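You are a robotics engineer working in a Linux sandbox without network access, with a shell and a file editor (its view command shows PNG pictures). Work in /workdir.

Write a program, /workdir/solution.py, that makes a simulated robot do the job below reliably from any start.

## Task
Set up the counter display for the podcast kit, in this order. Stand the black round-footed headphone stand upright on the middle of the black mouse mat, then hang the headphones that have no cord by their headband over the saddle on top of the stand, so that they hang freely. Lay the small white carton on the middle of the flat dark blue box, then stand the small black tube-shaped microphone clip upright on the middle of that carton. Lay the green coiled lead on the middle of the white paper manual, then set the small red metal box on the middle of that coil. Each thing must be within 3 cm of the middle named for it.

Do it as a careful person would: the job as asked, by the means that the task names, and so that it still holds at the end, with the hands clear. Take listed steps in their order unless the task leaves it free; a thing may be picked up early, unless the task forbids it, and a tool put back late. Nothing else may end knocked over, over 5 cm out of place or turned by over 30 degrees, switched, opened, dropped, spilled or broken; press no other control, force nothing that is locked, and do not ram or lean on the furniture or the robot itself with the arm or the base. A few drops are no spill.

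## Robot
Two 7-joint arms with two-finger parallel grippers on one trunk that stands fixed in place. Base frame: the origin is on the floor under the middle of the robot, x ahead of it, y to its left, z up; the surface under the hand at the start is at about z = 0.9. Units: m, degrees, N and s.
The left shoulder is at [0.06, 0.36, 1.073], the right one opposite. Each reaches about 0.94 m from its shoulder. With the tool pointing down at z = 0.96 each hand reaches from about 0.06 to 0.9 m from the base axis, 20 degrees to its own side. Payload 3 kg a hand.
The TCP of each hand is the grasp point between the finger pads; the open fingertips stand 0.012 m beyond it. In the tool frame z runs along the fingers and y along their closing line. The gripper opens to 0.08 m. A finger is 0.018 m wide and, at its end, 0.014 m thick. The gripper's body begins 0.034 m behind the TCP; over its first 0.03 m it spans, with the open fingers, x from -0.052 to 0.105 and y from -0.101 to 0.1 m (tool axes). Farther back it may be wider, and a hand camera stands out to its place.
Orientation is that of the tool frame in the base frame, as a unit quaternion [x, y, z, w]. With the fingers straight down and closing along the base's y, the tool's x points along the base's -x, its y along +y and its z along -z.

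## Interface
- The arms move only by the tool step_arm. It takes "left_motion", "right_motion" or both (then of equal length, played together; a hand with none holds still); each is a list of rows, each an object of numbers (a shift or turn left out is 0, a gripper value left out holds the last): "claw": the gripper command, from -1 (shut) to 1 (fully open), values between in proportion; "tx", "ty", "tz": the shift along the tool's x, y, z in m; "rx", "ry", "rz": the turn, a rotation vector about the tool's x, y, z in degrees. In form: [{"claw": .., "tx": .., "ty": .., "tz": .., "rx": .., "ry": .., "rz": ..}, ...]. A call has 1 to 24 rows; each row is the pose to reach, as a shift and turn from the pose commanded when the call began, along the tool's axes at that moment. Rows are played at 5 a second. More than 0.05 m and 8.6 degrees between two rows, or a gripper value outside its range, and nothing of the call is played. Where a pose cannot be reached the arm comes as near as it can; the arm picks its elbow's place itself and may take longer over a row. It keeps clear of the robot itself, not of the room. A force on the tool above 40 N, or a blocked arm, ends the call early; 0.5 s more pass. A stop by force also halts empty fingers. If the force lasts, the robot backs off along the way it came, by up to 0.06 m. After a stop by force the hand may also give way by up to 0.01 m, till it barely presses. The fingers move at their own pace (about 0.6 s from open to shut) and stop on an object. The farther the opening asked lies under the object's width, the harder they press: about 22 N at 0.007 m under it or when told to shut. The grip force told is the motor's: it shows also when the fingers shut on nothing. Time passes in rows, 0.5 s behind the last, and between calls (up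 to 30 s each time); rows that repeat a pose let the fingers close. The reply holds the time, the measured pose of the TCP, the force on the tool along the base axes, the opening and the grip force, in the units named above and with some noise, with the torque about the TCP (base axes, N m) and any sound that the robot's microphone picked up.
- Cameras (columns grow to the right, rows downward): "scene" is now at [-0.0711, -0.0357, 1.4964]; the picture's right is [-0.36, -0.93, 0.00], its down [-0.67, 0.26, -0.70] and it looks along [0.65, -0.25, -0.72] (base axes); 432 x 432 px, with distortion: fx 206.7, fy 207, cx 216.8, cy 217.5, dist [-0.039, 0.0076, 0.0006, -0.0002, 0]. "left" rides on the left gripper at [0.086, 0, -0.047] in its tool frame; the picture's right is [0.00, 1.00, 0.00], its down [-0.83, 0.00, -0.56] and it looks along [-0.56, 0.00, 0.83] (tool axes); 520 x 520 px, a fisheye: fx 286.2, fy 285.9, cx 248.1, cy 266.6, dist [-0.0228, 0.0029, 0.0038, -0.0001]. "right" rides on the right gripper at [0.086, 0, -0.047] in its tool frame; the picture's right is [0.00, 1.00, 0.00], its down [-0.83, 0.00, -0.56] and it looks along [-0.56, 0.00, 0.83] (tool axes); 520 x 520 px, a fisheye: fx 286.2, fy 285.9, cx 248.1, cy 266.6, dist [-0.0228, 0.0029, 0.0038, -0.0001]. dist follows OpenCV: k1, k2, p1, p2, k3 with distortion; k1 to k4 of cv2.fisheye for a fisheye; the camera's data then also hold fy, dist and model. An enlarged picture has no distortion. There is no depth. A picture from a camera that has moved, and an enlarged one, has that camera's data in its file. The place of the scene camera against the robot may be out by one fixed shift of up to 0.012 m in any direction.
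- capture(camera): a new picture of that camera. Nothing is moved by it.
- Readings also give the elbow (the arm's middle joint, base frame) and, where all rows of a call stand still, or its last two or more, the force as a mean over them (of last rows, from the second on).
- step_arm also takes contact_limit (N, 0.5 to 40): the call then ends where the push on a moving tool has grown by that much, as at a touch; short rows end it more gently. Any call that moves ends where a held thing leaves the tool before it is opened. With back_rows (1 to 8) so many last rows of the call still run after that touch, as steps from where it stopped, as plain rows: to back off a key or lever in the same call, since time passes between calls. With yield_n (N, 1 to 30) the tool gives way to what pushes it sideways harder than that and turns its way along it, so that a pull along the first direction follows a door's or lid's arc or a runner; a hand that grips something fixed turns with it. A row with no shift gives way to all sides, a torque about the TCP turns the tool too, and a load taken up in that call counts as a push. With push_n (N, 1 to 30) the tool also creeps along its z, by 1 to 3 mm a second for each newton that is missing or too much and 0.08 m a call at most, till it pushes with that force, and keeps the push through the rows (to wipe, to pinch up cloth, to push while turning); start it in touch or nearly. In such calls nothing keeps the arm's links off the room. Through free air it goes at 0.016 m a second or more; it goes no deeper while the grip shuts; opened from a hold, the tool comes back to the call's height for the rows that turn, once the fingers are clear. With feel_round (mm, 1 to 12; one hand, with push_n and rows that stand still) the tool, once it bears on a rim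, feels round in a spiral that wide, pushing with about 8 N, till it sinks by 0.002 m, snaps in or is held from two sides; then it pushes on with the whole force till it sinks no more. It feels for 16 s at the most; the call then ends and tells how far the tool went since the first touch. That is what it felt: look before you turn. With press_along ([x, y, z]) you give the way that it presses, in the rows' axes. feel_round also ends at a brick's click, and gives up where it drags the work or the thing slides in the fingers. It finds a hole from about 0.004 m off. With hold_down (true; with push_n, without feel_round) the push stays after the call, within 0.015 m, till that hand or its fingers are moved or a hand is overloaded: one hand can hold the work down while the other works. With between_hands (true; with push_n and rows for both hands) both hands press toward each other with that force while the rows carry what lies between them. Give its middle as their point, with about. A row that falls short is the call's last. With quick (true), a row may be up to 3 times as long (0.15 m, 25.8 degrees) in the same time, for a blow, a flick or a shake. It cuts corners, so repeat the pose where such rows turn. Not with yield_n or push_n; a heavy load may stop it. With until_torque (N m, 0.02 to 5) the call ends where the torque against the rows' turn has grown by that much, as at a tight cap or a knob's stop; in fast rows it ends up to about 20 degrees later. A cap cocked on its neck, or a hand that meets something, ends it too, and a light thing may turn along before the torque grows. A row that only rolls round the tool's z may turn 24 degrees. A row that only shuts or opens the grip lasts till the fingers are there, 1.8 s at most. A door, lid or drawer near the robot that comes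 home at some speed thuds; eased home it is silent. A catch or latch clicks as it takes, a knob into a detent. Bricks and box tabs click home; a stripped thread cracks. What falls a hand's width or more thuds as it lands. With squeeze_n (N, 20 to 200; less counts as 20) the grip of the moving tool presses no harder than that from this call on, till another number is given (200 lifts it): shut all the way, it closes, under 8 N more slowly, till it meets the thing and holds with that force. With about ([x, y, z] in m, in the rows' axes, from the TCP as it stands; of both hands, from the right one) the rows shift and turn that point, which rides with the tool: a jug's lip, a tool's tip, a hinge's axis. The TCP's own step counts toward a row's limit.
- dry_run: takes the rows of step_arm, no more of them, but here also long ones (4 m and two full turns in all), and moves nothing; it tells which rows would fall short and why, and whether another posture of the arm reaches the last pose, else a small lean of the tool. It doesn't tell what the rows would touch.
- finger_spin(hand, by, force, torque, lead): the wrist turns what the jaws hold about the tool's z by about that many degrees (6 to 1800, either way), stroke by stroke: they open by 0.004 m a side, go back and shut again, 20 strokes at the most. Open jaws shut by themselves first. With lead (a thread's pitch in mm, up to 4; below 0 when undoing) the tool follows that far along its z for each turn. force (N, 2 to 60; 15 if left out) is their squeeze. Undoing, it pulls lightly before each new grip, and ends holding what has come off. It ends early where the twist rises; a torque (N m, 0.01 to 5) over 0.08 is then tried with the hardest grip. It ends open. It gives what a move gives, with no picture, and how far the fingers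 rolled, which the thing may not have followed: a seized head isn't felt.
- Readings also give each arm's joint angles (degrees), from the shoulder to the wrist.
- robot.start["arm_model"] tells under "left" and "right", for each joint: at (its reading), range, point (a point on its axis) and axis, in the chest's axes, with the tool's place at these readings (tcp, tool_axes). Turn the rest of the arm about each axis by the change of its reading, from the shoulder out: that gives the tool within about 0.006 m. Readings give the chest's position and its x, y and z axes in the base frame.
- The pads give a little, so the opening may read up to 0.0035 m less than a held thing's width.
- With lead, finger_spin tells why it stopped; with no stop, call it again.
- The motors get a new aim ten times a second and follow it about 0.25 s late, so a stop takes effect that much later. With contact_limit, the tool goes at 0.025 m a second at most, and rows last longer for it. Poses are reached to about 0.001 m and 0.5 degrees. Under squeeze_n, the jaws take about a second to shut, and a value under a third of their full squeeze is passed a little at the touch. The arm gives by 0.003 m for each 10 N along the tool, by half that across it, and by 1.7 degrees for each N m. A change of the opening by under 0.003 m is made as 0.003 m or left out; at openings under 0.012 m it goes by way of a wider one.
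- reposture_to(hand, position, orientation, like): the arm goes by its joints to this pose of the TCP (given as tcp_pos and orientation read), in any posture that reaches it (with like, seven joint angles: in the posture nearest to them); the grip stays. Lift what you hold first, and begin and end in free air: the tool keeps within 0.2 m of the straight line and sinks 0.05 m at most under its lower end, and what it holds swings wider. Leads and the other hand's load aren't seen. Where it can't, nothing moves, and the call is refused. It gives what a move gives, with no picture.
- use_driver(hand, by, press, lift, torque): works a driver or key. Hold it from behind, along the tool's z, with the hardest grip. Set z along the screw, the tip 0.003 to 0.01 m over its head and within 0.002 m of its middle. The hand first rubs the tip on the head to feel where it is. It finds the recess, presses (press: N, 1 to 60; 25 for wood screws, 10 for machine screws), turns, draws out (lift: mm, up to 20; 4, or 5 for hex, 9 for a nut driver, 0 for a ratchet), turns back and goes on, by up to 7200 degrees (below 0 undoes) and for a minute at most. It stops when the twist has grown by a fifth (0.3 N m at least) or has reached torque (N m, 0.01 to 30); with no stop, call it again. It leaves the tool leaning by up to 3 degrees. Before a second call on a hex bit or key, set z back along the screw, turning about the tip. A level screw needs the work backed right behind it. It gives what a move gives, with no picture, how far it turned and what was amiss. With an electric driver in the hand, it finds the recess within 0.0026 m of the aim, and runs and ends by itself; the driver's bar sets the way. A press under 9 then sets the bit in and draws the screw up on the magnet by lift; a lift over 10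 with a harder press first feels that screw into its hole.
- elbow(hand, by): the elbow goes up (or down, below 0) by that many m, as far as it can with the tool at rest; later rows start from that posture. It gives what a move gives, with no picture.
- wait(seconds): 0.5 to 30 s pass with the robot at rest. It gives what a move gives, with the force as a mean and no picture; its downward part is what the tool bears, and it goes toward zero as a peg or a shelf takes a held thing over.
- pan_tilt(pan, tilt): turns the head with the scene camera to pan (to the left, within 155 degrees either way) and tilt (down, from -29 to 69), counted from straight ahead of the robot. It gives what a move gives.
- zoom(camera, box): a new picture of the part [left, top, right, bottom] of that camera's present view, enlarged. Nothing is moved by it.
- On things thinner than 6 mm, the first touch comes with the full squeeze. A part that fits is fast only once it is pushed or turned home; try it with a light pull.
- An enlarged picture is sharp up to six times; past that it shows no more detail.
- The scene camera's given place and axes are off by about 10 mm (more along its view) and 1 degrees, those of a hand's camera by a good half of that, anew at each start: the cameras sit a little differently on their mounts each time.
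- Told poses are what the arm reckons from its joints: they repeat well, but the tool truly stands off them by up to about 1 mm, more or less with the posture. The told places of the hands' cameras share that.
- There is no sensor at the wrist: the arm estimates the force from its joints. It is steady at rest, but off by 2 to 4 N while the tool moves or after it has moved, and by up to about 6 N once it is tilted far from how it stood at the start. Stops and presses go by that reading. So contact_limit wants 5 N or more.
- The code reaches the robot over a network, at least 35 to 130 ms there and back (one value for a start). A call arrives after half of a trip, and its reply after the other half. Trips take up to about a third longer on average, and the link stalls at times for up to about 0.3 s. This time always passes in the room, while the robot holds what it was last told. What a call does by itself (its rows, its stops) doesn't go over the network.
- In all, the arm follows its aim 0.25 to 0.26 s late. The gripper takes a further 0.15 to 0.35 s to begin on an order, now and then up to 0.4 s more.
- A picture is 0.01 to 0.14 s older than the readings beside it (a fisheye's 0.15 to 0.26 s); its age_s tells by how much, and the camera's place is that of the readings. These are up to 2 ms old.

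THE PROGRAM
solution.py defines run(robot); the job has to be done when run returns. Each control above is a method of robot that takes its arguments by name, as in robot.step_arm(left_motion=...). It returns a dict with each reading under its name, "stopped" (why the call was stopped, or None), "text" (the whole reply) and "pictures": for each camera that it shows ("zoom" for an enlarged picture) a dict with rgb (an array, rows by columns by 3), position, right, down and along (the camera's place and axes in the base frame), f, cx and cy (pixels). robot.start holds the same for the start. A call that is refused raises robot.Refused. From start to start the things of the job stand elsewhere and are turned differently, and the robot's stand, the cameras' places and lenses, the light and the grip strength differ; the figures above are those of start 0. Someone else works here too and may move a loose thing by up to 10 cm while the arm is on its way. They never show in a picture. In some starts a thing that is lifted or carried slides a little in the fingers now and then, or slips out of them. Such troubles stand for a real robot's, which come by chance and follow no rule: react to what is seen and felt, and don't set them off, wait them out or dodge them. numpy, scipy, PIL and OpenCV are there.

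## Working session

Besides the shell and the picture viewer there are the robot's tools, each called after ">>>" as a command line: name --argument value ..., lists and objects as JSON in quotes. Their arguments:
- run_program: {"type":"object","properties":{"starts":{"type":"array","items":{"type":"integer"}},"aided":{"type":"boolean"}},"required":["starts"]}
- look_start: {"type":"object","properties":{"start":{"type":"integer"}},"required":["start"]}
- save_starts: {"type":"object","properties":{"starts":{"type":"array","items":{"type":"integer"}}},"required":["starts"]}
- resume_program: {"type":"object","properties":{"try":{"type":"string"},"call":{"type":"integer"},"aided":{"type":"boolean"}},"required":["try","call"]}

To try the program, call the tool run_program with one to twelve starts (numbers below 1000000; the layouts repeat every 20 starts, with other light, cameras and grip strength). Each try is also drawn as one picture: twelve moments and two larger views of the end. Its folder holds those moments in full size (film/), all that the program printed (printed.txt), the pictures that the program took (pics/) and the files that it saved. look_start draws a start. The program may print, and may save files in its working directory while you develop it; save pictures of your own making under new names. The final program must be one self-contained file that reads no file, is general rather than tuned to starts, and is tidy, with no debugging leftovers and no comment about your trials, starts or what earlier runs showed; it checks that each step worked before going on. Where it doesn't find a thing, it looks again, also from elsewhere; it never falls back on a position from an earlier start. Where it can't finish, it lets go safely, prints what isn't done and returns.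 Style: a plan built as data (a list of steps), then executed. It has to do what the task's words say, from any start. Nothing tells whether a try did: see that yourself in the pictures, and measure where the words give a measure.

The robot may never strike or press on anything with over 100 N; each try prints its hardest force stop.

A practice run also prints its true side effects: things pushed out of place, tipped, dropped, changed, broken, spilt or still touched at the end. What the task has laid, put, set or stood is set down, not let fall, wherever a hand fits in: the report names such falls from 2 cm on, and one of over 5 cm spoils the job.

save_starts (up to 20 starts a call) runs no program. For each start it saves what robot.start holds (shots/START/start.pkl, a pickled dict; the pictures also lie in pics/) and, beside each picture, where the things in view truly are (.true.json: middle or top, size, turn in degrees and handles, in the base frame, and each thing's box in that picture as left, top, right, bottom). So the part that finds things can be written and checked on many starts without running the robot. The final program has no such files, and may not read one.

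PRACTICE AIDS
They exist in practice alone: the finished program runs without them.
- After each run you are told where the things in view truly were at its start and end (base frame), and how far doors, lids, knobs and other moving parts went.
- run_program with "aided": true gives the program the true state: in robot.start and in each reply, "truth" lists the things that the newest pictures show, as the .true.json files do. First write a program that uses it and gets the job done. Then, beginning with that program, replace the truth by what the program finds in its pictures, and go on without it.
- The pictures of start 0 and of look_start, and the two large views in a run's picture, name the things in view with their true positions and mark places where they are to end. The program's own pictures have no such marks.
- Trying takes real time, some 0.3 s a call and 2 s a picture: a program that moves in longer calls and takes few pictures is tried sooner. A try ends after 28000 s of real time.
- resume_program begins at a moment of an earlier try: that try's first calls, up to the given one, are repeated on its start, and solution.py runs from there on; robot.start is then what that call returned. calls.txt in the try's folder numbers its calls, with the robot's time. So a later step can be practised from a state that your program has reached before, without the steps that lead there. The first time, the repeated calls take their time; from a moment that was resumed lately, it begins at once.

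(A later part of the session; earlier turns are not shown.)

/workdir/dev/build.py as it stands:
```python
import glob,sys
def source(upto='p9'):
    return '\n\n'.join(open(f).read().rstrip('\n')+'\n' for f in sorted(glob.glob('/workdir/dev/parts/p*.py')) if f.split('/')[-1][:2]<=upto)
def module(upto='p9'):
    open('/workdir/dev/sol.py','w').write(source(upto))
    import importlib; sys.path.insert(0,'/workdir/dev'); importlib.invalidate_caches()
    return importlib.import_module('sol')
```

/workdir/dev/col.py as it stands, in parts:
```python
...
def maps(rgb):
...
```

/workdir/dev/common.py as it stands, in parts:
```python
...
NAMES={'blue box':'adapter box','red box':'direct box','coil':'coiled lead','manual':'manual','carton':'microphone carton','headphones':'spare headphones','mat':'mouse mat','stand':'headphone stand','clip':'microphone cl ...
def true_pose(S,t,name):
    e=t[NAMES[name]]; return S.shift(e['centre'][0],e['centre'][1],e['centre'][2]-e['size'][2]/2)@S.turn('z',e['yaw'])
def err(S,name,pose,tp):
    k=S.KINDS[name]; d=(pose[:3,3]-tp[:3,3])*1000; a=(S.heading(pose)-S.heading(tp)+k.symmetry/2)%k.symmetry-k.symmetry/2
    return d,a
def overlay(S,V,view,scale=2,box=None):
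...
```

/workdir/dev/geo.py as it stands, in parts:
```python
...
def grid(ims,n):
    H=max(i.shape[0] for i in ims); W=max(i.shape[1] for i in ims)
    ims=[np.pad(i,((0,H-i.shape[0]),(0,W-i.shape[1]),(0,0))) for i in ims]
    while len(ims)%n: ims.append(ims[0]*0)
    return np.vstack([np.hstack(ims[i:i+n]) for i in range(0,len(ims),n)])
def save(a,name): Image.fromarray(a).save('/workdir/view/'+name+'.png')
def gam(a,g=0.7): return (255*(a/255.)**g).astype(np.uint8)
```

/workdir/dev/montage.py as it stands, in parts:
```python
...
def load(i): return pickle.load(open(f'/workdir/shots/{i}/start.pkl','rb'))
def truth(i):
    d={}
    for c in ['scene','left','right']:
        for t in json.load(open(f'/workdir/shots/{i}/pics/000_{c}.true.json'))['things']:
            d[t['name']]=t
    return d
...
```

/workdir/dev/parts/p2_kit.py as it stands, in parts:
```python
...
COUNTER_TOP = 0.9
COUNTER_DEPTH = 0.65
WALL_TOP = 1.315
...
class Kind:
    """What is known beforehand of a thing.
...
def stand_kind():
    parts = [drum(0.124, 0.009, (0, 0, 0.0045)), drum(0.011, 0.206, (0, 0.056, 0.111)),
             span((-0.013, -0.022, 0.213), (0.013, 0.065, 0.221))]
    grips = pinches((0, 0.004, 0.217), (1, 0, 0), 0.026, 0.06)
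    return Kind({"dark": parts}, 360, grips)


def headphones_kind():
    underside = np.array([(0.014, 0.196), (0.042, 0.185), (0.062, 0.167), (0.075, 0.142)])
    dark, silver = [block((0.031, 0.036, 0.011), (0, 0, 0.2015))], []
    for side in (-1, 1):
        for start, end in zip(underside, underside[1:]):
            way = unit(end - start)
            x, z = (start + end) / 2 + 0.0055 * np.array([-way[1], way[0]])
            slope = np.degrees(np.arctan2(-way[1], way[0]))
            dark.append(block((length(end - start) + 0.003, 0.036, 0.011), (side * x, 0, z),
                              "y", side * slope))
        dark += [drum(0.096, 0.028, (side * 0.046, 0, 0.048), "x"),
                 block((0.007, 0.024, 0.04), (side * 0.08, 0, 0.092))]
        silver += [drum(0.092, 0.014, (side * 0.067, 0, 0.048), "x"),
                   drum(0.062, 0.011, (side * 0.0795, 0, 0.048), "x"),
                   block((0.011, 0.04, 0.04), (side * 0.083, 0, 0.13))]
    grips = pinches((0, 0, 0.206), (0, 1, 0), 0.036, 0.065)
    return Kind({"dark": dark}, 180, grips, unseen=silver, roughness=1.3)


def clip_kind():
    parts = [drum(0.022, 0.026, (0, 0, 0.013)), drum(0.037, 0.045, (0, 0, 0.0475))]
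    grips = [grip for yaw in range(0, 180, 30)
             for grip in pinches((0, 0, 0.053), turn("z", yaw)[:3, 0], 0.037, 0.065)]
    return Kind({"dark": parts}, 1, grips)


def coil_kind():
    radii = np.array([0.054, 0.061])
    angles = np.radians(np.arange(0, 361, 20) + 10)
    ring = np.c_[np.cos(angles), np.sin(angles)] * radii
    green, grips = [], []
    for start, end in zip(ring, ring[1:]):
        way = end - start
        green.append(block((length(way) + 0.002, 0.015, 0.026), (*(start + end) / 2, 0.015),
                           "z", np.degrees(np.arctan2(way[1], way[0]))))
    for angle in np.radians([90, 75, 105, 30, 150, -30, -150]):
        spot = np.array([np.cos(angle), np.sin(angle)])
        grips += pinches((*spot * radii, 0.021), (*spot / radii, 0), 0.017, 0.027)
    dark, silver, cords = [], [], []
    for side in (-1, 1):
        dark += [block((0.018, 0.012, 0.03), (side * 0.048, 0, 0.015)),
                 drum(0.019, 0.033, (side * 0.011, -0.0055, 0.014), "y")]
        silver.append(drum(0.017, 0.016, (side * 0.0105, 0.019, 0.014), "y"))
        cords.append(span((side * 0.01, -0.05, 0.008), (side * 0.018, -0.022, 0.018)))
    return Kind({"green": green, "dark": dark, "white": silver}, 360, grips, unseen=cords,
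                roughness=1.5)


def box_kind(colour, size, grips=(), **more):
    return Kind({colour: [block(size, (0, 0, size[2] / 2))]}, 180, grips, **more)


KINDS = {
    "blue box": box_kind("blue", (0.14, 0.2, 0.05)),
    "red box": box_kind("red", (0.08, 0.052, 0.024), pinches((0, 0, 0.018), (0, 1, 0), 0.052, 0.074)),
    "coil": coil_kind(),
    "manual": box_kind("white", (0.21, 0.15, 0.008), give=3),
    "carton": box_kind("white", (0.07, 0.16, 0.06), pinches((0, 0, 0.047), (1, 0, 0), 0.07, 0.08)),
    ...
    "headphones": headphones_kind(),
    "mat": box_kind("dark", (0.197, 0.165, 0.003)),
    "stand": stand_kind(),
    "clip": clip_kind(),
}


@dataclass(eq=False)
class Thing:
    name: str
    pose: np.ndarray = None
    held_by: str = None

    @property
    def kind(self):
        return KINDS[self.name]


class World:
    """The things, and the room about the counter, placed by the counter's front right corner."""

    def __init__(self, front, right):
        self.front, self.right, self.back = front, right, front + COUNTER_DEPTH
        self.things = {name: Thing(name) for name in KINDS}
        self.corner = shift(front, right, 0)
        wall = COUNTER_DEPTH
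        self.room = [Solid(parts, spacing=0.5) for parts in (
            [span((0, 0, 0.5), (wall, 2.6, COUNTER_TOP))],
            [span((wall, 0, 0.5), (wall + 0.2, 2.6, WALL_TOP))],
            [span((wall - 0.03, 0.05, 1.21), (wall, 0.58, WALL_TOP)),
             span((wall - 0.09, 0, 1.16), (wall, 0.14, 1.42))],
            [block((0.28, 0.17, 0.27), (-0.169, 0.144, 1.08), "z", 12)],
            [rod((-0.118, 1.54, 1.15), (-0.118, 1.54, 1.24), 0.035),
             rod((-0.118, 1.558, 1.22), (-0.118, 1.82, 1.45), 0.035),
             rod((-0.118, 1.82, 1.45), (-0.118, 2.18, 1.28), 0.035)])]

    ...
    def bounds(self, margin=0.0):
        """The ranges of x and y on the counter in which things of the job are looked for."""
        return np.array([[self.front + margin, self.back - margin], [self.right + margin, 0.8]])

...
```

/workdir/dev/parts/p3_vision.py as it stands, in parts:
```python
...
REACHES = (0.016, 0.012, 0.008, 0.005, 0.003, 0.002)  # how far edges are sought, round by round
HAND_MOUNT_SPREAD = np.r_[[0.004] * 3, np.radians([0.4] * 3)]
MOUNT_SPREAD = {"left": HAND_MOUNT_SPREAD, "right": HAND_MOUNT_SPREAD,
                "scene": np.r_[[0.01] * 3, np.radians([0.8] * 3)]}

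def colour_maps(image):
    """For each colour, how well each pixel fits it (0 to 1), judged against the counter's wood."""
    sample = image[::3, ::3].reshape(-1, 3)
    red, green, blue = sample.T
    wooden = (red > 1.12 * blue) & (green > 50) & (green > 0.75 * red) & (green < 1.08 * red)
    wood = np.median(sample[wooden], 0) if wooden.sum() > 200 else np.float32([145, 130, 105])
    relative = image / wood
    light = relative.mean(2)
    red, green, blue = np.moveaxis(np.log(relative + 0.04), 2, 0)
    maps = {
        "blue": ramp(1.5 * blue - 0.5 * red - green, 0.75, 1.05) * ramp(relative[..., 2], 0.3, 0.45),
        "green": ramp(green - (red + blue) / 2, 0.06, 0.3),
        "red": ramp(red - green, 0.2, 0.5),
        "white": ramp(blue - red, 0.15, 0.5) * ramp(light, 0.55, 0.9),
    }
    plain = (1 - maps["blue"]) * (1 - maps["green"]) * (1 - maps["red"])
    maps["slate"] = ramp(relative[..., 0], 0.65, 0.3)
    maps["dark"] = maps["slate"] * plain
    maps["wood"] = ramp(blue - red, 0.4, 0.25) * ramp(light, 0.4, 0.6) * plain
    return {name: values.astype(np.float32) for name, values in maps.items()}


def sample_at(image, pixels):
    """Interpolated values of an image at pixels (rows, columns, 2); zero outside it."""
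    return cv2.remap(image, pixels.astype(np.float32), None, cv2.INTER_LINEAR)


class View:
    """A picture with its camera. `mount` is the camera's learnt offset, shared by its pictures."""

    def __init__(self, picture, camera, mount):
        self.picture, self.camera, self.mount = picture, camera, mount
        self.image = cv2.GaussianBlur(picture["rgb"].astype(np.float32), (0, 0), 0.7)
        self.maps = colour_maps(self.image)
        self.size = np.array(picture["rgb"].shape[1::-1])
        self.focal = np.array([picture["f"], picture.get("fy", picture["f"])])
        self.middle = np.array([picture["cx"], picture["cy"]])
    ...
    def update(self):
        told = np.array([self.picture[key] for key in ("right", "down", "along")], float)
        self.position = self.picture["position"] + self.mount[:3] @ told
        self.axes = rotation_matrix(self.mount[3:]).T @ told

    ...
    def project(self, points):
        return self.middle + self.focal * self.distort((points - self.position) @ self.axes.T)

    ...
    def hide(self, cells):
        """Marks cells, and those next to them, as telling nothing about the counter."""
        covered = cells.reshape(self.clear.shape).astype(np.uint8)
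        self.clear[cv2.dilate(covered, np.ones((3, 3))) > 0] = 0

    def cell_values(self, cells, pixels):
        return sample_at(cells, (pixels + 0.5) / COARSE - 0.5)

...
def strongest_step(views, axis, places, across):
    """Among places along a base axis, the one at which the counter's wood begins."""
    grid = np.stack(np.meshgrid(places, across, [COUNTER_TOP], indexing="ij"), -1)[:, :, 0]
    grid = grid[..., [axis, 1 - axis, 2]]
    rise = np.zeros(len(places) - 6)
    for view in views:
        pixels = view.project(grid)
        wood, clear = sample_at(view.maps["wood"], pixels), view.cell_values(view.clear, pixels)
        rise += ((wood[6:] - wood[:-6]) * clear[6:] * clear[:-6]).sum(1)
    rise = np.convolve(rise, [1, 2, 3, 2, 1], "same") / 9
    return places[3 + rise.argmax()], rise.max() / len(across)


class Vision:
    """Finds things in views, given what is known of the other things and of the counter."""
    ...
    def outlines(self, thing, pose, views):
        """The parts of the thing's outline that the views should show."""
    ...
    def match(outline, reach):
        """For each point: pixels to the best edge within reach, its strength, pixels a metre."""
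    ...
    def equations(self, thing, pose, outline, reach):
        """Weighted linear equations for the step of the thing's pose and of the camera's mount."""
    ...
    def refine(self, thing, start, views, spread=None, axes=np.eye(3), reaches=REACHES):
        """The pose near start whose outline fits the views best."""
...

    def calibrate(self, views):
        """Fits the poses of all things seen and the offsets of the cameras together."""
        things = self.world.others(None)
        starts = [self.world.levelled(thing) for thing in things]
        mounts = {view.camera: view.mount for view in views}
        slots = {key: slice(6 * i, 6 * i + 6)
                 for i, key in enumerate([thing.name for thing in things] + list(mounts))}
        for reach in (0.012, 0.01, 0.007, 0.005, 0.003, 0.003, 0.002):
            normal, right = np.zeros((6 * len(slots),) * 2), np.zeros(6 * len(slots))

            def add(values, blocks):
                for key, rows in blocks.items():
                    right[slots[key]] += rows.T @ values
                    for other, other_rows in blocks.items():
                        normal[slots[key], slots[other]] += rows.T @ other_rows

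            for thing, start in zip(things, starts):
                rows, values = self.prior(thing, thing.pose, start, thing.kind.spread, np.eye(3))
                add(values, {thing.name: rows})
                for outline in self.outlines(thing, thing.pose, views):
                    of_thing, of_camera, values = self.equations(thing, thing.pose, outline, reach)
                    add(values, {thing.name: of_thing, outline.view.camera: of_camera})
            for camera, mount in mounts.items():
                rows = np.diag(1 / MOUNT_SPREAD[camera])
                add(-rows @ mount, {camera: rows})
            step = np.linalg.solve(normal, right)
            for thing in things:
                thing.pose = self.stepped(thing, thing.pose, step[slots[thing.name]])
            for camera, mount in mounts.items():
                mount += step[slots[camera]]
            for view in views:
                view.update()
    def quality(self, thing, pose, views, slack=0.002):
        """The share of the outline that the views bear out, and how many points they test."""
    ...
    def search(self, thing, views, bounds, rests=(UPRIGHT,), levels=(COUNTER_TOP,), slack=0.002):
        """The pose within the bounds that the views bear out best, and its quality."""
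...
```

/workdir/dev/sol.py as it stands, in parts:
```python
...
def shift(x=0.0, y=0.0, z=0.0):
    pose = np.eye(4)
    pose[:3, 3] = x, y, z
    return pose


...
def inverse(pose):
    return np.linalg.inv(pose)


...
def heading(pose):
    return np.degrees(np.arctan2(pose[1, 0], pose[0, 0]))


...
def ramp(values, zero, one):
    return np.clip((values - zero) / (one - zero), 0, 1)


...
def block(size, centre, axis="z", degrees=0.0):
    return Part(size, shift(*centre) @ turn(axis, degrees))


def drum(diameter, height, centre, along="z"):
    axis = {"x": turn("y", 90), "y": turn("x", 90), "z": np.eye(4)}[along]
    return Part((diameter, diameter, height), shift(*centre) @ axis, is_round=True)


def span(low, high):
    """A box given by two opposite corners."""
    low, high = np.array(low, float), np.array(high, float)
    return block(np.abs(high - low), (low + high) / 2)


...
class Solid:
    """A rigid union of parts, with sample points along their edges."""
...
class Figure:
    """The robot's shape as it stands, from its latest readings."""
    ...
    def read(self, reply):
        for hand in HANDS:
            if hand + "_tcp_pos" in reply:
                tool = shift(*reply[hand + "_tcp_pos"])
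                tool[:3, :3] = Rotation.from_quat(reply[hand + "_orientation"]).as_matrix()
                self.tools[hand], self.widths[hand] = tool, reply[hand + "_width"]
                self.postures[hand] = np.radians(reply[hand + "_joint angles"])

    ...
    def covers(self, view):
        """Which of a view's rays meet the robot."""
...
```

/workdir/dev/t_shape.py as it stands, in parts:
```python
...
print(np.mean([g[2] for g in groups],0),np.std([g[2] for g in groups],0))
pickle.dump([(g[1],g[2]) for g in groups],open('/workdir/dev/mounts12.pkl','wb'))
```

```bash
cd /workdir; python - <<'E'
p='dev/parts/p2_kit.py'
s=open(p).read()
s=s.replace('drum(0.011, 0.206, (0, 0.056, 0.111)),','drum(0.01, 0.206, (0, 0.056, 0.111)),').replace('span((-0.013, -0.022, 0.213), (0.013, 0.065, 0.221))','span((-0.013, -0.023, 0.2135), (0.013, 0.063, 0.221))')
s=s.replace('return Kind({"dark": parts}, 360, grips)','return Kind({"dark": parts}, 360, grips, bevel=0.0003)')
s=s.replace('[(0.014, 0.196), (0.042, 0.185), (0.062, 0.167), (0.075, 0.142)]','[(0.014, 0.199), (0.042, 0.1865), (0.063, 0.1655), (0.072, 0.142)]')
s=s.replace('block((0.031, 0.036, 0.011), (0, 0, 0.2015))','block((0.031, 0.0365, 0.009), (0, 0, 0.2035))').replace('+ 0.0055 * np.array','+ 0.0045 * np.array').replace('+ 0.003, 0.036, 0.011)','+ 0.003, 0.0365, 0.009)')
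s=s.replace('drum(0.096, 0.028, (side * 0.046, 0, 0.048), "x")','drum(0.095, 0.022, (side * 0.047, 0, 0.048), "x")').replace('drum(0.092, 0.014, (side * 0.067, 0, 0.048), "x")','drum(0.092, 0.016, (side * 0.066, 0, 0.048), "x")')
s=s.replace('unseen=silver, roughness=1.3)','unseen=silver, roughness=1.3, bevel=0.001)')
s=s.replace('[drum(0.022, 0.026, (0, 0, 0.013)), drum(0.037, 0.045, (0, 0, 0.0475))]','[drum(0.0225, 0.03, (0, 0, 0.015)), drum(0.0365, 0.04, (0, 0, 0.05))]')
s=s.replace('np.array([0.054, 0.061])','np.array([0.054, 0.0625])').replace('0.015, 0.026), (*(start + end) / 2, 0.015)','0.013, 0.024), (*(start + end) / 2, 0.015)')
s=s.replace('block((0.018, 0.012, 0.03), (side * 0.048, 0, 0.015))','block((0.021, 0.0125, 0.03), (side * 0.049, 0, 0.015))').replace('drum(0.019, 0.033, (side * 0.011, -0.0055, 0.014), "y")','drum(0.021, 0.033, (side * 0.0105, -0.0065, 0.015), "y")').replace('drum(0.017, 0.016, (side * 0.0105, 0.019, 0.014), "y")','drum(0.017, 0.015, (side * 0.0105, 0.0175, 0.015), "y")')
s=s.replace('roughness=1.5)','roughness=1.5, bevel=0.001)')
s=s.replace('def box_kind(colour, size, grips=(), **more):','def box_kind(colour, size, grips=(), bevel=0.0015, **more):').replace('180, grips, **more)','180, grips, bevel=bevel, **more)')
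s=s.replace('(0.197, 0.165, 0.003))','(0.197, 0.165, 0.003), bevel=0.001)').replace('(0.21, 0.15, 0.008), give=3','(0.21, 0.15, 0.008), bevel=0.001, give=3')
open(p,'w').write(s)
p='dev/parts/p3_vision.py'
s=open(p).read()
s=s.replace('np.r_[[0.004] * 3, np.radians([0.4] * 3)]','np.r_[0.004, 0.004, 0.007, np.radians([0.45] * 3)]').replace('np.r_[[0.01] * 3, np.radians([0.8] * 3)]','np.r_[0.008, 0.008, 0.014, np.radians([0.8] * 3)]')
open(p,'w').write(s)
E
cat > dev/t_pad.py <<'E'
from common import *
S=build.module('p4')
from sol import *
M=pickle.load(open('/workdir/dev/mounts12.pkl','rb'))
def pads(p):
    return Kind({'dark':[span((-p['x'],sd*p['y0'],p['z0']),(p['x'],sd*p['y1'],p['z1'])) for sd in (-1,1)]},360,bevel=0,roughness=1)
p=dict(x=.009,y0=.0405,y1=.05,z0=-.004,z1=.012)
class W0:
    def others(s,t): return []
    def ends_on_counter(s,o,r): return np.ones(len(r),bool)
V=Vision(W0()); data=[]
for k,(c,m) in enumerate(M):
    s=load(k//2); v=View(s['pictures'][c],c,m.copy()); data.append((v,Figure(s).tools[c]))
KINDS['pads']=pads(p)
def shifts():
    out=[]
    for v,T in data:
        th=Thing('pads',T); P=V.refine(th,T,[v],np.array([.005,.005,.005,.01,.01,.01]),reaches=(.005,.004,.003,.002,.001,.001)); out.append((inverse(T)@P))
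    return out
def cost():
    D=shifts(); tot=0
    for (v,T),d in zip(data,D):
        for o in V.outlines(Thing('pads',T),T@d,[v]):
            off,st,sc=V.match(o,0.002); tot+=np.log1p((np.where(st>0.15,off/sc*1000,2)/0.5)**2).mean()
    return tot/len(data),np.array([d[:3,3] for d in D])*1000
import sol
best,D=cost(); print(best,D.mean(0),D.std(0))
for step in (.001,.0005):
    for k in p:
        for sg in (1,-1):
            for _ in range(4):
                p[k]+=sg*step; KINDS['pads']=pads(p); c_,D_=cost()
                if c_<best-0.002: best,D=c_,D_
                else: p[k]-=sg*step; break
    print(best,p,D.mean(0),D.std(0))
KINDS['pads']=pads(p); print(D.round(1).T); print(np.array([m[:3] for c,m in M]).T.round(4)*1000)
out=[]
for (v,T),d in list(zip(data,shifts()))[:6]:
    im=cv2.resize(gam(v.picture['rgb']),None,fx=3,fy=3,interpolation=cv2.INTER_CUBIC)
    for o in V.outlines(Thing('pads',T),T@d,[v]):
        for uv in v.project(o.points): cv2.circle(im,tuple(np.int32((uv+.5)*3)),2,(0,255,0),-1)
    out.append(im[1000:1320,250:1250])
save(grid(out,2),'a')
E
cd dev; time python t_pad.py
```

```text
0.4387071054802127 [-1.8648  1.2217 -0.704 ] [0.8791 0.5983 0.5973]
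0.4387071054802127 {'x': 0.008999999999999998, 'y0': 0.0405, 'y1': 0.05, 'z0': -0.004, 'z1': 0.012} [-1.8648  1.2217 -0.704 ] [0.8791 0.5983 0.5973]
0.42258435355453466 {'x': 0.008999999999999998, 'y0': 0.0405, 'y1': 0.05, 'z0': -0.0035, 'z1': 0.012} [-1.8293  1.2227 -1.1108] [0.8882 0.5992 0.5922]
[[ 0.2 -3.4 -2.5 -1.2 -2.5 -2.1 -1.4 -3.1 -1.7 -2.  -0.6 -0.8 -2.  -2.9 -1.2 -3.5 -1.3 -2.3 -1.8 -1.9 -1.4 -1.4 -2.1 -0.8]
 [ 0.   0.3  2.   2.2  1.5  1.8  1.3  1.9  1.3  1.3  1.3  0.2  1.7  0.2  1.2  1.8  0.9  1.   0.5  1.5  0.9  1.3  1.4  1.9]
 [-1.2 -1.1 -1.1 -1.  -0.1 -1.3 -1.6 -2.5 -1.  -1.2 -0.6 -0.4 -1.4 -1.7 -0.9 -2.1 -1.7 -1.1  0.4 -0.7 -1.  -0.9 -1.6 -0.9]]
[[  0.8   0.5   3.1   2.    6.6   4.9  -0.3  -3.8   6.9   2.4   0.4  -0.9   3.7  -6.2  -0.9   0.5  -3.9   5.    2.1   5.1  -1.8  -1.   -1.3  -1.4]
 [ -3.1   2.7  -0.4   2.1   2.3   1.8  -5.7  -3.5  -1.    1.7   1.5  -1.6   2.4   8.7   6.3   3.9  -0.1   6.    7.8   1.5  -6.5   1.    1.7  -2. ]
 [  7.   -7.7  -3.   -7.7  -5.   -2.4   2.8   2.9  -3.   -7.1   6.9  -4.3  -1.4   9.3  10.1  -3.7  -0.4  10.4  -4.6 -10.2  -1.    5.7   5.4  11.7]]
real	0m5.387s
user	0m5.225s
sys	0m0.359s
```

```bash
cd /workdir; python - <<'E'
p='dev/parts/p2_kit.py'
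s=open(p).read()
s=s.replace('''    "clip": clip_kind(),
}
''','''    "clip": clip_kind(),
}
OPEN_PADS = Kind({"dark": [span((-0.011, side * 0.0405, -0.0045), (0.007, side * 0.05, 0.011))
                           for side in (-1, 1)]}, 180, roughness=0.4, bevel=0)
''')
s=s.replace('''    name: str
    pose: np.ndarray = None
    held_by: str = None

    @property
    def kind(self):
        return KINDS[self.name]
''','''    name: str
    kind: Kind
    pose: np.ndarray = None
    held_by: str = None
''').replace('{name: Thing(name) for name in KINDS}','{name: Thing(name, kind) for name, kind in KINDS.items()}')
open(p,'w').write(s)
p='dev/parts/p3_vision.py'
s=open(p).read()
s=s.replace('''    def calibrate(self, views):
        """Fits the poses of all things seen and the offsets of the cameras together."""''','''    def calibrate(self, views, jaws):
        """Fits the things' poses and the cameras' offsets together, to the views of the counter
        and to the jaws, which are pairs of a hand's open pads and a view of them."""''')
s=s.replace('''        mounts = {view.camera: view.mount for view in views}
''','''        every_view = views + [view for _, view in jaws]
        mounts = {view.camera: view.mount for view in every_view}
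''')
s=s.replace('''            for camera, mount in mounts.items():
                rows = np.diag''','''            for pads, view in jaws:
                for outline in self.outlines(pads, pads.pose, [view]):
                    _, of_camera, values = self.equations(pads, pads.pose, outline, reach * 0.6)
                    add(values, {view.camera: of_camera})
            for camera, mount in mounts.items():
                rows = np.diag''')
s=s.replace('''            for view in views:
                view.update()''','''            for view in every_view:
                view.update()''')
open(p,'w').write(s)
E
cat > dev/t_find.py <<'E'
from common import *
S=build.module('p4')
ids=[int(a) for a in sys.argv[1:]] or range(40)
E=[]
for i in ids:
    s=load(i); t=truth(i); F=S.Figure(s); t0=time.time()
    views=[]; jaws=[]
    for c in ('left','right','scene'):
        v=S.View(s['pictures'][c],c,np.zeros(6)); v.hide(F.covers(v)); views.append(v)
        if c!='scene': jaws.append((S.Thing('pads',S.OPEN_PADS,F.tools[c]),S.View(v.picture,c,v.mount)))
    S.Vision(S.World(0.2,-1)).calibrate(views,jaws)
    front,f1=S.strongest_step(views[:2],0,np.arange(0.05,0.45,0.002),np.arange(-0.8,0.6,0.01))
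    right,f2=S.strongest_step(views,1,np.arange(-1.45,-0.7,0.003),np.arange(front+0.03,front+0.35,0.005))
    W=S.World(front,right); V=S.Vision(W); t1=time.time(); line=''
    for demanded in (0.8,0.55):
        for n,th in W.things.items():
            if th.pose is None:
                pose,q=V.search(th,views,W.bounds(0.02),slack=0.004)
                if q>demanded: th.pose=pose
    t2=time.time()
    V.calibrate(views,jaws); t3=time.time()
    front2,f1=S.strongest_step(views[:2],0,np.arange(0.05,0.45,0.002),np.arange(-0.8,0.6,0.01))
    right2,f2=S.strongest_step(views,1,np.arange(-1.45,-0.7,0.003),np.arange(front+0.03,front+0.35,0.005))
    for n,th in W.things.items():
        if th.pose is None: line+=' %s NONE!!'%n; continue
        q=V.quality(th,th.pose,views)[0]
        if n in NAMES:
            d,a=err(S,n,th.pose,true_pose(S,t,n)); E.append(d)
            if np.hypot(*d[:2])>6 or abs(a)>5 or q<0.85: line+=' %s %d,%d,%d q%d%s'%(n[:3],d[0],d[1],a,q*100,'!!' if np.hypot(*d[:2])>15 or abs(a)>12 else '')
        else: line+=' mix %.2f,%.2f,%d q%d'%(th.pose[0,3]-front,th.pose[1,3]-right,S.heading(th.pose),q*100)
    print(i,'%.3f %.3f > %.3f %.3f (%.2f %.2f) t %.1f %.1f %.1f'%(front,right,front2,right2,f1,f2,t1-t0,t2-t1,t3-t2),line,flush=True)
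    if len(ids)==1: save(grid([overlay(S,V,v) for v in views[:2]],2),'a')
E=np.array(E); print(np.median(E,0),np.median(np.abs(E),0))
E
cd dev; python t_find.py
```

```text
0 0.268 -1.069 > 0.272 -1.072 (1.34 1.78) t 0.2 3.0 0.6  coi 2,-2,32 q89!! car 5,-1,0 q98 mix 0.36,1.37,0 q97
1 0.270 -0.970 > 0.274 -0.973 (1.26 0.71) t 0.1 3.5 0.5  red 5,-3,0 q96 coi 5,-2,-1 q90 car 10,3,0 q92 mix 0.36,1.56,0 q96 sta 6,0,0 q98
2 0.220 -1.021 > 0.224 -1.021 (1.24 1.50) t 0.1 4.8 0.5  mix 0.39,1.42,0 q94
3 0.310 -0.964 > 0.320 -0.973 (1.14 1.64) t 0.1 3.7 0.5  mix 0.36,1.48,89 q96
4 0.170 -0.976 > 0.172 -0.970 (0.75 1.21) t 0.1 4.9 0.5  blu 0,0,0 q84 man 0,0,0 q84 mix 0.34,1.49,0 q94 cli -148,-141,0 q65!!
5 0.218 -1.024 > 0.224 -1.021 (1.21 1.23) t 0.1 3.4 0.5  coi 2,-1,-7 q94 mix 0.36,1.35,90 q94
6 0.274 -0.937 > 0.274 -0.970 (1.27 1.23) t 0.1 3.8 0.5  coi 4,-1,1 q83 mix 0.37,1.39,0 q93 clip NONE!!
7 0.220 -1.027 > 0.222 -1.024 (1.33 1.47) t 0.1 2.9 0.6  mix 0.35,1.35,0 q96
8 0.322 -0.970 > 0.322 -0.973 (1.38 1.18) t 0.1 2.9 0.6  man 1,0,0 q83 mix 0.35,1.36,0 q93
9 0.220 -1.015 > 0.222 -1.024 (1.01 0.97) t 0.1 2.8 0.6  coi 3,0,10 q89 mix 0.35,1.47,0 q93
10 0.320 -1.069 > 0.322 -1.072 (1.46 1.30) t 0.1 3.1 0.6  car 8,2,0 q98 mix 0.35,1.57,90 q97
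11 0.272 -0.934 > 0.274 -0.973 (0.97 1.10) t 0.1 4.9 0.6  blu 7,0,0 q96 coi 4,-1,-38 q85!! mix 0.34,1.42,0 q89
12 0.272 -0.976 > 0.274 -0.973 (1.43 1.55) t 0.1 3.9 0.6  blu 7,0,0 q95 coi 2,0,-60 q88!! mix 0.34,1.47,1 q97 cli 266,-1205,0 q80!!
13 0.216 -0.955 > 0.222 -0.967 (1.10 0.15) t 0.1 3.0 0.6  coi 2,0,5 q87 mix 0.34,1.53,0 q93
14 0.270 -1.114 > 0.274 -1.078 (1.38 0.48) t 0.1 3.1 0.7  blu 9,-1,0 q96 coi 4,-2,-7 q93 car 9,0,0 q97 mix 0.35,1.55,1 q95
15 0.270 -0.988 > 0.272 -0.973 (1.12 0.36) t 0.2 5.1 0.9  mix 0.35,1.53,89 q96
16 0.272 -0.976 > 0.274 -0.973 (1.56 1.59) t 0.1 3.8 0.6  blu 7,-1,0 q92 red 5,0,0 q76 coi 7,-2,-4 q94 car 6,0,0 q98 mix 0.35,1.37,88 q95 cli 7,2,0 q94
17 0.322 -1.033 > 0.322 -1.024 (1.36 0.44) t 0.2 4.8 0.6  mix 0.35,1.56,0 q95
18 0.274 -0.964 > 0.272 -0.973 (1.10 1.77) t 0.1 6.6 0.6  mixer NONE!! cli -66,-605,0 q76!!
19 0.272 -1.180 > 0.272 -0.763 (1.30 0.58) t 0.1 6.5 0.5  coi 3,-3,-8 q90 mixer NONE!!
20 0.266 -1.081 > 0.272 -1.072 (1.18 1.34) t 0.1 3.0 0.6  coi 4,-1,-33 q88!! mix 0.36,1.38,90 q97
21 0.272 -1.039 > 0.274 -0.970 (0.87 0.37) t 0.2 4.4 0.9  car 7,5,0 q96 mix 0.35,1.63,89 q97
22 0.216 -1.018 > 0.222 -1.024 (1.27 1.29) t 0.1 4.0 0.6  mix 0.40,1.42,0 q93
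23 0.320 -0.988 > 0.322 -0.973 (0.92 0.59) t 0.1 3.2 0.6  car 6,1,0 q97 mix 0.35,1.51,89 q96
24 0.182 -0.973 > 0.174 -0.967 (1.01 1.18) t 0.1 3.4 0.6  coi 2,2,15 q88!! car 5,5,0 q98 mix 0.34,1.49,0 q97
25 0.224 -1.015 > 0.224 -1.021 (0.97 1.16) t 0.1 5.0 0.6  coi 4,0,-8 q92 mix 0.35,1.34,0 q93
26 0.266 -0.964 > 0.272 -0.970 (1.30 1.72) t 0.1 5.5 0.7  mix 0.38,1.42,0 q95
27 0.218 -0.991 > 0.222 -1.024 (1.25 1.46) t 0.2 4.8 0.6  coi 1,0,-11 q93 mix 0.35,1.32,90 q95
28 0.322 -0.967 > 0.322 -0.973 (1.37 1.65) t 0.1 3.8 0.7  coi 3,-2,5 q92 mix 0.35,1.36,0 q95
29 0.224 -1.015 > 0.224 -1.021 (1.23 1.08) t 0.2 3.5 0.7  red 6,1,0 q95 coi 4,0,9 q90 car 5,4,0 q97 mix 0.35,1.47,0 q95
30 0.316 -1.084 > 0.322 -1.072 (1.48 1.06) t 0.2 3.4 0.6  car 7,3,0 q98 mix 0.36,1.59,0 q97
31 0.272 -0.994 > 0.274 -0.976 (0.97 1.18) t 0.2 5.3 1.1  mix 0.35,1.48,0 q93
32 0.270 -0.973 > 0.272 -0.970 (1.36 0.89) t 0.2 3.5 0.6  coi 1,1,-39 q85!! mix 0.34,1.47,0 q95
33 0.220 -1.012 > 0.224 -0.970 (1.25 0.73) t 0.2 3.6 0.6  coi 1,-1,6 q89 car 7,2,0 q98 mix 0.35,1.59,0 q96
34 0.272 -1.072 > 0.272 -1.072 (1.40 0.85) t 0.1 4.6 0.7  blu 6,-1,0 q96 coi 1,-1,-8 q96 car 5,0,0 q97 mix 0.35,1.50,90 q95 cli 124,-729,0 q79!!
35 0.270 -0.970 > 0.272 -0.970 (1.16 0.80) t 0.2 9.7 0.9  mixer NONE!!
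36 0.268 -0.970 > 0.272 -0.973 (1.41 1.64) t 0.2 7.1 1.3  red 4,-1,0 q83 coi 4,-3,-9 q90 mix 0.36,1.36,88 q95
37 0.322 -1.027 > 0.322 -1.024 (1.45 0.97) t 0.2 6.7 1.2  mix 0.35,1.55,90 q95
38 0.268 -0.970 > 0.272 -0.973 (1.31 1.74) t 0.2 7.8 0.7  mixer NONE!! clip NONE!!
39 0.272 -0.751 > 0.274 -0.754 (1.16 0.44) t 0.1 3.7 0.4  blu 6,0,0 q89 coil NONE!! man 311,767,15 q74!! car 8,1,0 q96 mix 0.35,1.09,0 q94
[ 3.0081 -0.2226 -0.066 ] [3.0379 0.7284 0.3062]
```

```bash
cd /workdir; python - <<'E'
import sys; sys.path.insert(0,'dev')
from common import *
for i in (0,1,2,7):
    a,b=truth(i),truth(i+20)
    print(i,[(n[:3],(np.array(b[m]['centre'][:2])-a[m]['centre'][:2]).round(3).tolist(),b[m]['yaw']-a[m]['yaw']) for n,m in NAMES.items()])
p='dev/parts/p2_kit.py'
s=open(p).read()
a=s.index('        self.corner = shift(front'); b=s.index('    def others(')
s=s[:a]+'''        self.corner = shift(front, right, 0)

'''+s[b:]
s=s.replace('''class World:''','''# The counter, its back wall with what is fixed to it, the flight case and the microphone boom, as
# they stand from the counter's front right corner; each with how far its place can be trusted.
ROOM = [(Solid(parts, spacing=0.5), trust) for trust, parts in (
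    (8.0, [span((0, 0, 0.5), (COUNTER_DEPTH, 2.6, COUNTER_TOP))]),
    (1.5, [span((COUNTER_DEPTH, 0, 0.5), (0.9, 2.6, WALL_TOP))]),
    (1.0, [span((0.62, 0.08, 1.21), (0.7, 0.61, WALL_TOP)), span((0.56, 0.03, 1.16), (0.7, 0.17, 1.42))]),
    (0.8, [block((0.28, 0.17, 0.27), (-0.173, 0.176, 1.08), "z", 12)]),
    (1.0, [rod((-0.122, 1.572, 1.15), (-0.122, 1.572, 1.24), 0.035),
           rod((-0.122, 1.59, 1.22), (-0.122, 1.852, 1.45), 0.035),
           rod((-0.122, 1.852, 1.45), (-0.122, 2.21, 1.28), 0.035)]))]


class World:''')
open(p,'w').write(s)
p='dev/parts/p3_vision.py'
s=open(p).read()
s=s.replace('''    maps["wood"] = ramp(blue - red, 0.4, 0.25) * ramp(light, 0.4, 0.6) * plain
''','')
s=s.replace("the one at which the counter's wood begins","the one at which the counter begins over the dark floor")
s=s.replace('''        wood, clear = sample_at(view.maps["wood"], pixels), view.cell_values(view.clear, pixels)
        rise += ((wood[6:] - wood[:-6]) * clear[6:] * clear[:-6]).sum(1)''','''        dark, clear = sample_at(view.maps["slate"], pixels), view.cell_values(view.clear, pixels)
        rise += ((dark[:-6] - dark[6:]) * clear[6:] * clear[:-6]).sum(1)''')
open(p,'w').write(s)
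E
cat > dev/t_edge.py <<'E'
from common import *
S=build.module('p4')
for i in range(40):
    s=load(i); F=S.Figure(s); views=[]; jaws=[]
    for c in ('left','right','scene'):
        v=S.View(s['pictures'][c],c,np.zeros(6)); v.hide(F.covers(v)); views.append(v)
        if c!='scene': jaws.append((S.Thing('pads',S.OPEN_PADS,F.tools[c]),S.View(v.picture,c,v.mount)))
    S.Vision(S.World(0.2,-1)).calibrate(views,jaws)
    front,f1=S.strongest_step(views[:2],0,np.arange(0.05,0.45,0.002),np.arange(-0.8,0.6,0.01))
    r=[S.strongest_step(v,1,np.arange(-1.45,-0.7,0.003),np.arange(front+0.03,front+0.35,0.005)) for v in (views[:2],views[2:])]
    print(i,'%.3f (%.2f) %.3f (%.2f) %.3f (%.2f)'%(front,f1,*r[0],*r[1]),end=' | ' if i%2==0 else '\n')
E
cd dev; python t_edge.py
```

```text
0 [('blu', [0.0, 0.0], 1.0), ('red', [0.0, 0.0], 0.0), ('coi', [0.0, 0.0], 0.0), ('man', [0.001, 0.0], 0.0), ('car', [0.0, 0.0], 0.0), ('hea', [0.0, 0.0], 0.0), ('mat', [0.0, 0.0], 0.0), ('sta', [0.0, 0.0], 0.0), ('cli', [0.0, 0.0], 0.0)]
1 [('blu', [0.0, 0.0], 0.0), ('red', [0.0, 0.0], 0.0), ('coi', [0.0, 0.0], 0.0), ('man', [0.0, 0.0], 0.0), ('car', [0.0, 0.0], 0.0), ('hea', [0.0, 0.0], 0.0), ('mat', [0.0, 0.0], 0.0), ('sta', [0.0, 0.0], 0.0), ('cli', [0.0, 0.0], 0.0)]
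2 [('blu', [0.0, 0.0], 0.0), ('red', [0.0, 0.0], 0.0), ('coi', [0.0, 0.0], 1.0), ('man', [0.0, 0.0], 0.0), ('car', [0.0, 0.0], 0.0), ('hea', [0.0, 0.0], 0.0), ('mat', [0.0, 0.0], 0.0), ('sta', [0.0, 0.0], 0.0), ('cli', [0.0, 0.0], 0.0)]
7 [('blu', [0.0, 0.0], 0.0), ('red', [0.0, 0.0], 0.0), ('coi', [0.0, 0.0], 0.0), ('man', [0.0, 0.0], 0.0), ('car', [0.0, 0.0], 0.0), ('hea', [0.0, 0.0], 0.0), ('mat', [0.0, 0.0], 0.0), ('sta', [0.0, 0.0], 0.0), ('cli', [0.0, 0.0], 1.0)]
0 0.266 (1.34) -1.072 (0.92) -1.066 (0.63) | 1 0.270 (1.22) -0.970 (0.37) -1.015 (0.20)
2 0.220 (1.27) -1.021 (0.75) -1.072 (0.56) | 3 0.308 (0.85) -0.964 (0.79) -1.036 (0.45)
4 0.168 (0.64) -0.982 (0.72) -0.976 (0.33) | 5 0.218 (1.16) -1.024 (0.87) -0.988 (0.34)
6 0.274 (1.31) -0.976 (0.34) -0.937 (0.70) | 7 0.218 (0.90) -1.033 (0.85) -1.018 (0.49)
8 0.320 (1.36) -0.970 (0.87) -0.991 (0.20) | 9 0.220 (0.89) -1.015 (0.12) -1.015 (0.65)
10 0.320 (1.43) -1.069 (0.87) -1.069 (0.30) | 11 0.272 (0.91) -0.967 (0.49) -0.934 (0.50)
12 0.272 (1.46) -0.976 (0.86) -1.003 (0.46) | 13 0.216 (1.07) -1.441 (0.00) -0.955 (0.16)
14 0.268 (1.44) -1.069 (0.06) -1.111 (0.31) | 15 0.268 (1.05) -0.988 (0.30) -1.441 (0.00)
16 0.272 (1.48) -0.979 (0.83) -0.967 (0.55) | 17 0.320 (0.92) -1.027 (0.15) -1.045 (0.16)
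18 0.274 (0.99) -0.967 (0.94) -0.919 (0.64) | 19 0.270 (1.29) -1.180 (0.41) -0.760 (0.03)
20 0.266 (1.05) -1.075 (0.51) -1.093 (0.50) | 21 0.270 (0.61) -1.441 (0.00) -1.039 (0.22)
22 0.216 (1.19) -1.018 (0.79) -1.054 (0.37) | 23 0.318 (1.03) -0.976 (0.17) -0.994 (0.24)
24 0.182 (0.50) -0.973 (0.57) -0.949 (0.55) | 25 0.222 (0.77) -1.018 (0.79) -0.994 (0.13)
26 0.266 (1.21) -0.967 (0.87) -1.012 (0.61) | 27 0.218 (1.12) -1.021 (0.49) -0.991 (0.64)
28 0.322 (1.38) -0.967 (0.87) -1.042 (0.51) | 29 0.222 (1.10) -1.015 (0.36) -1.012 (0.49)
30 0.316 (1.51) -1.072 (0.23) -1.087 (0.55) | 31 0.272 (0.88) -0.970 (0.43) -0.994 (0.49)
32 0.270 (1.43) -0.973 (0.82) -0.865 (0.00) | 33 0.220 (1.25) -1.441 (0.00) -1.012 (0.58)
34 0.272 (1.24) -0.736 (0.00) -1.072 (0.61) | 35 0.268 (1.12) -0.970 (0.73) -1.441 (0.00)
36 0.268 (1.34) -0.973 (0.72) -1.018 (0.63) | 37 0.322 (1.21) -1.027 (0.39) -1.048 (0.30)
38 0.268 (1.35) -0.973 (0.85) -0.940 (0.64) | 39 0.272 (0.94) -1.177 (0.10) -0.718 (0.03)
```

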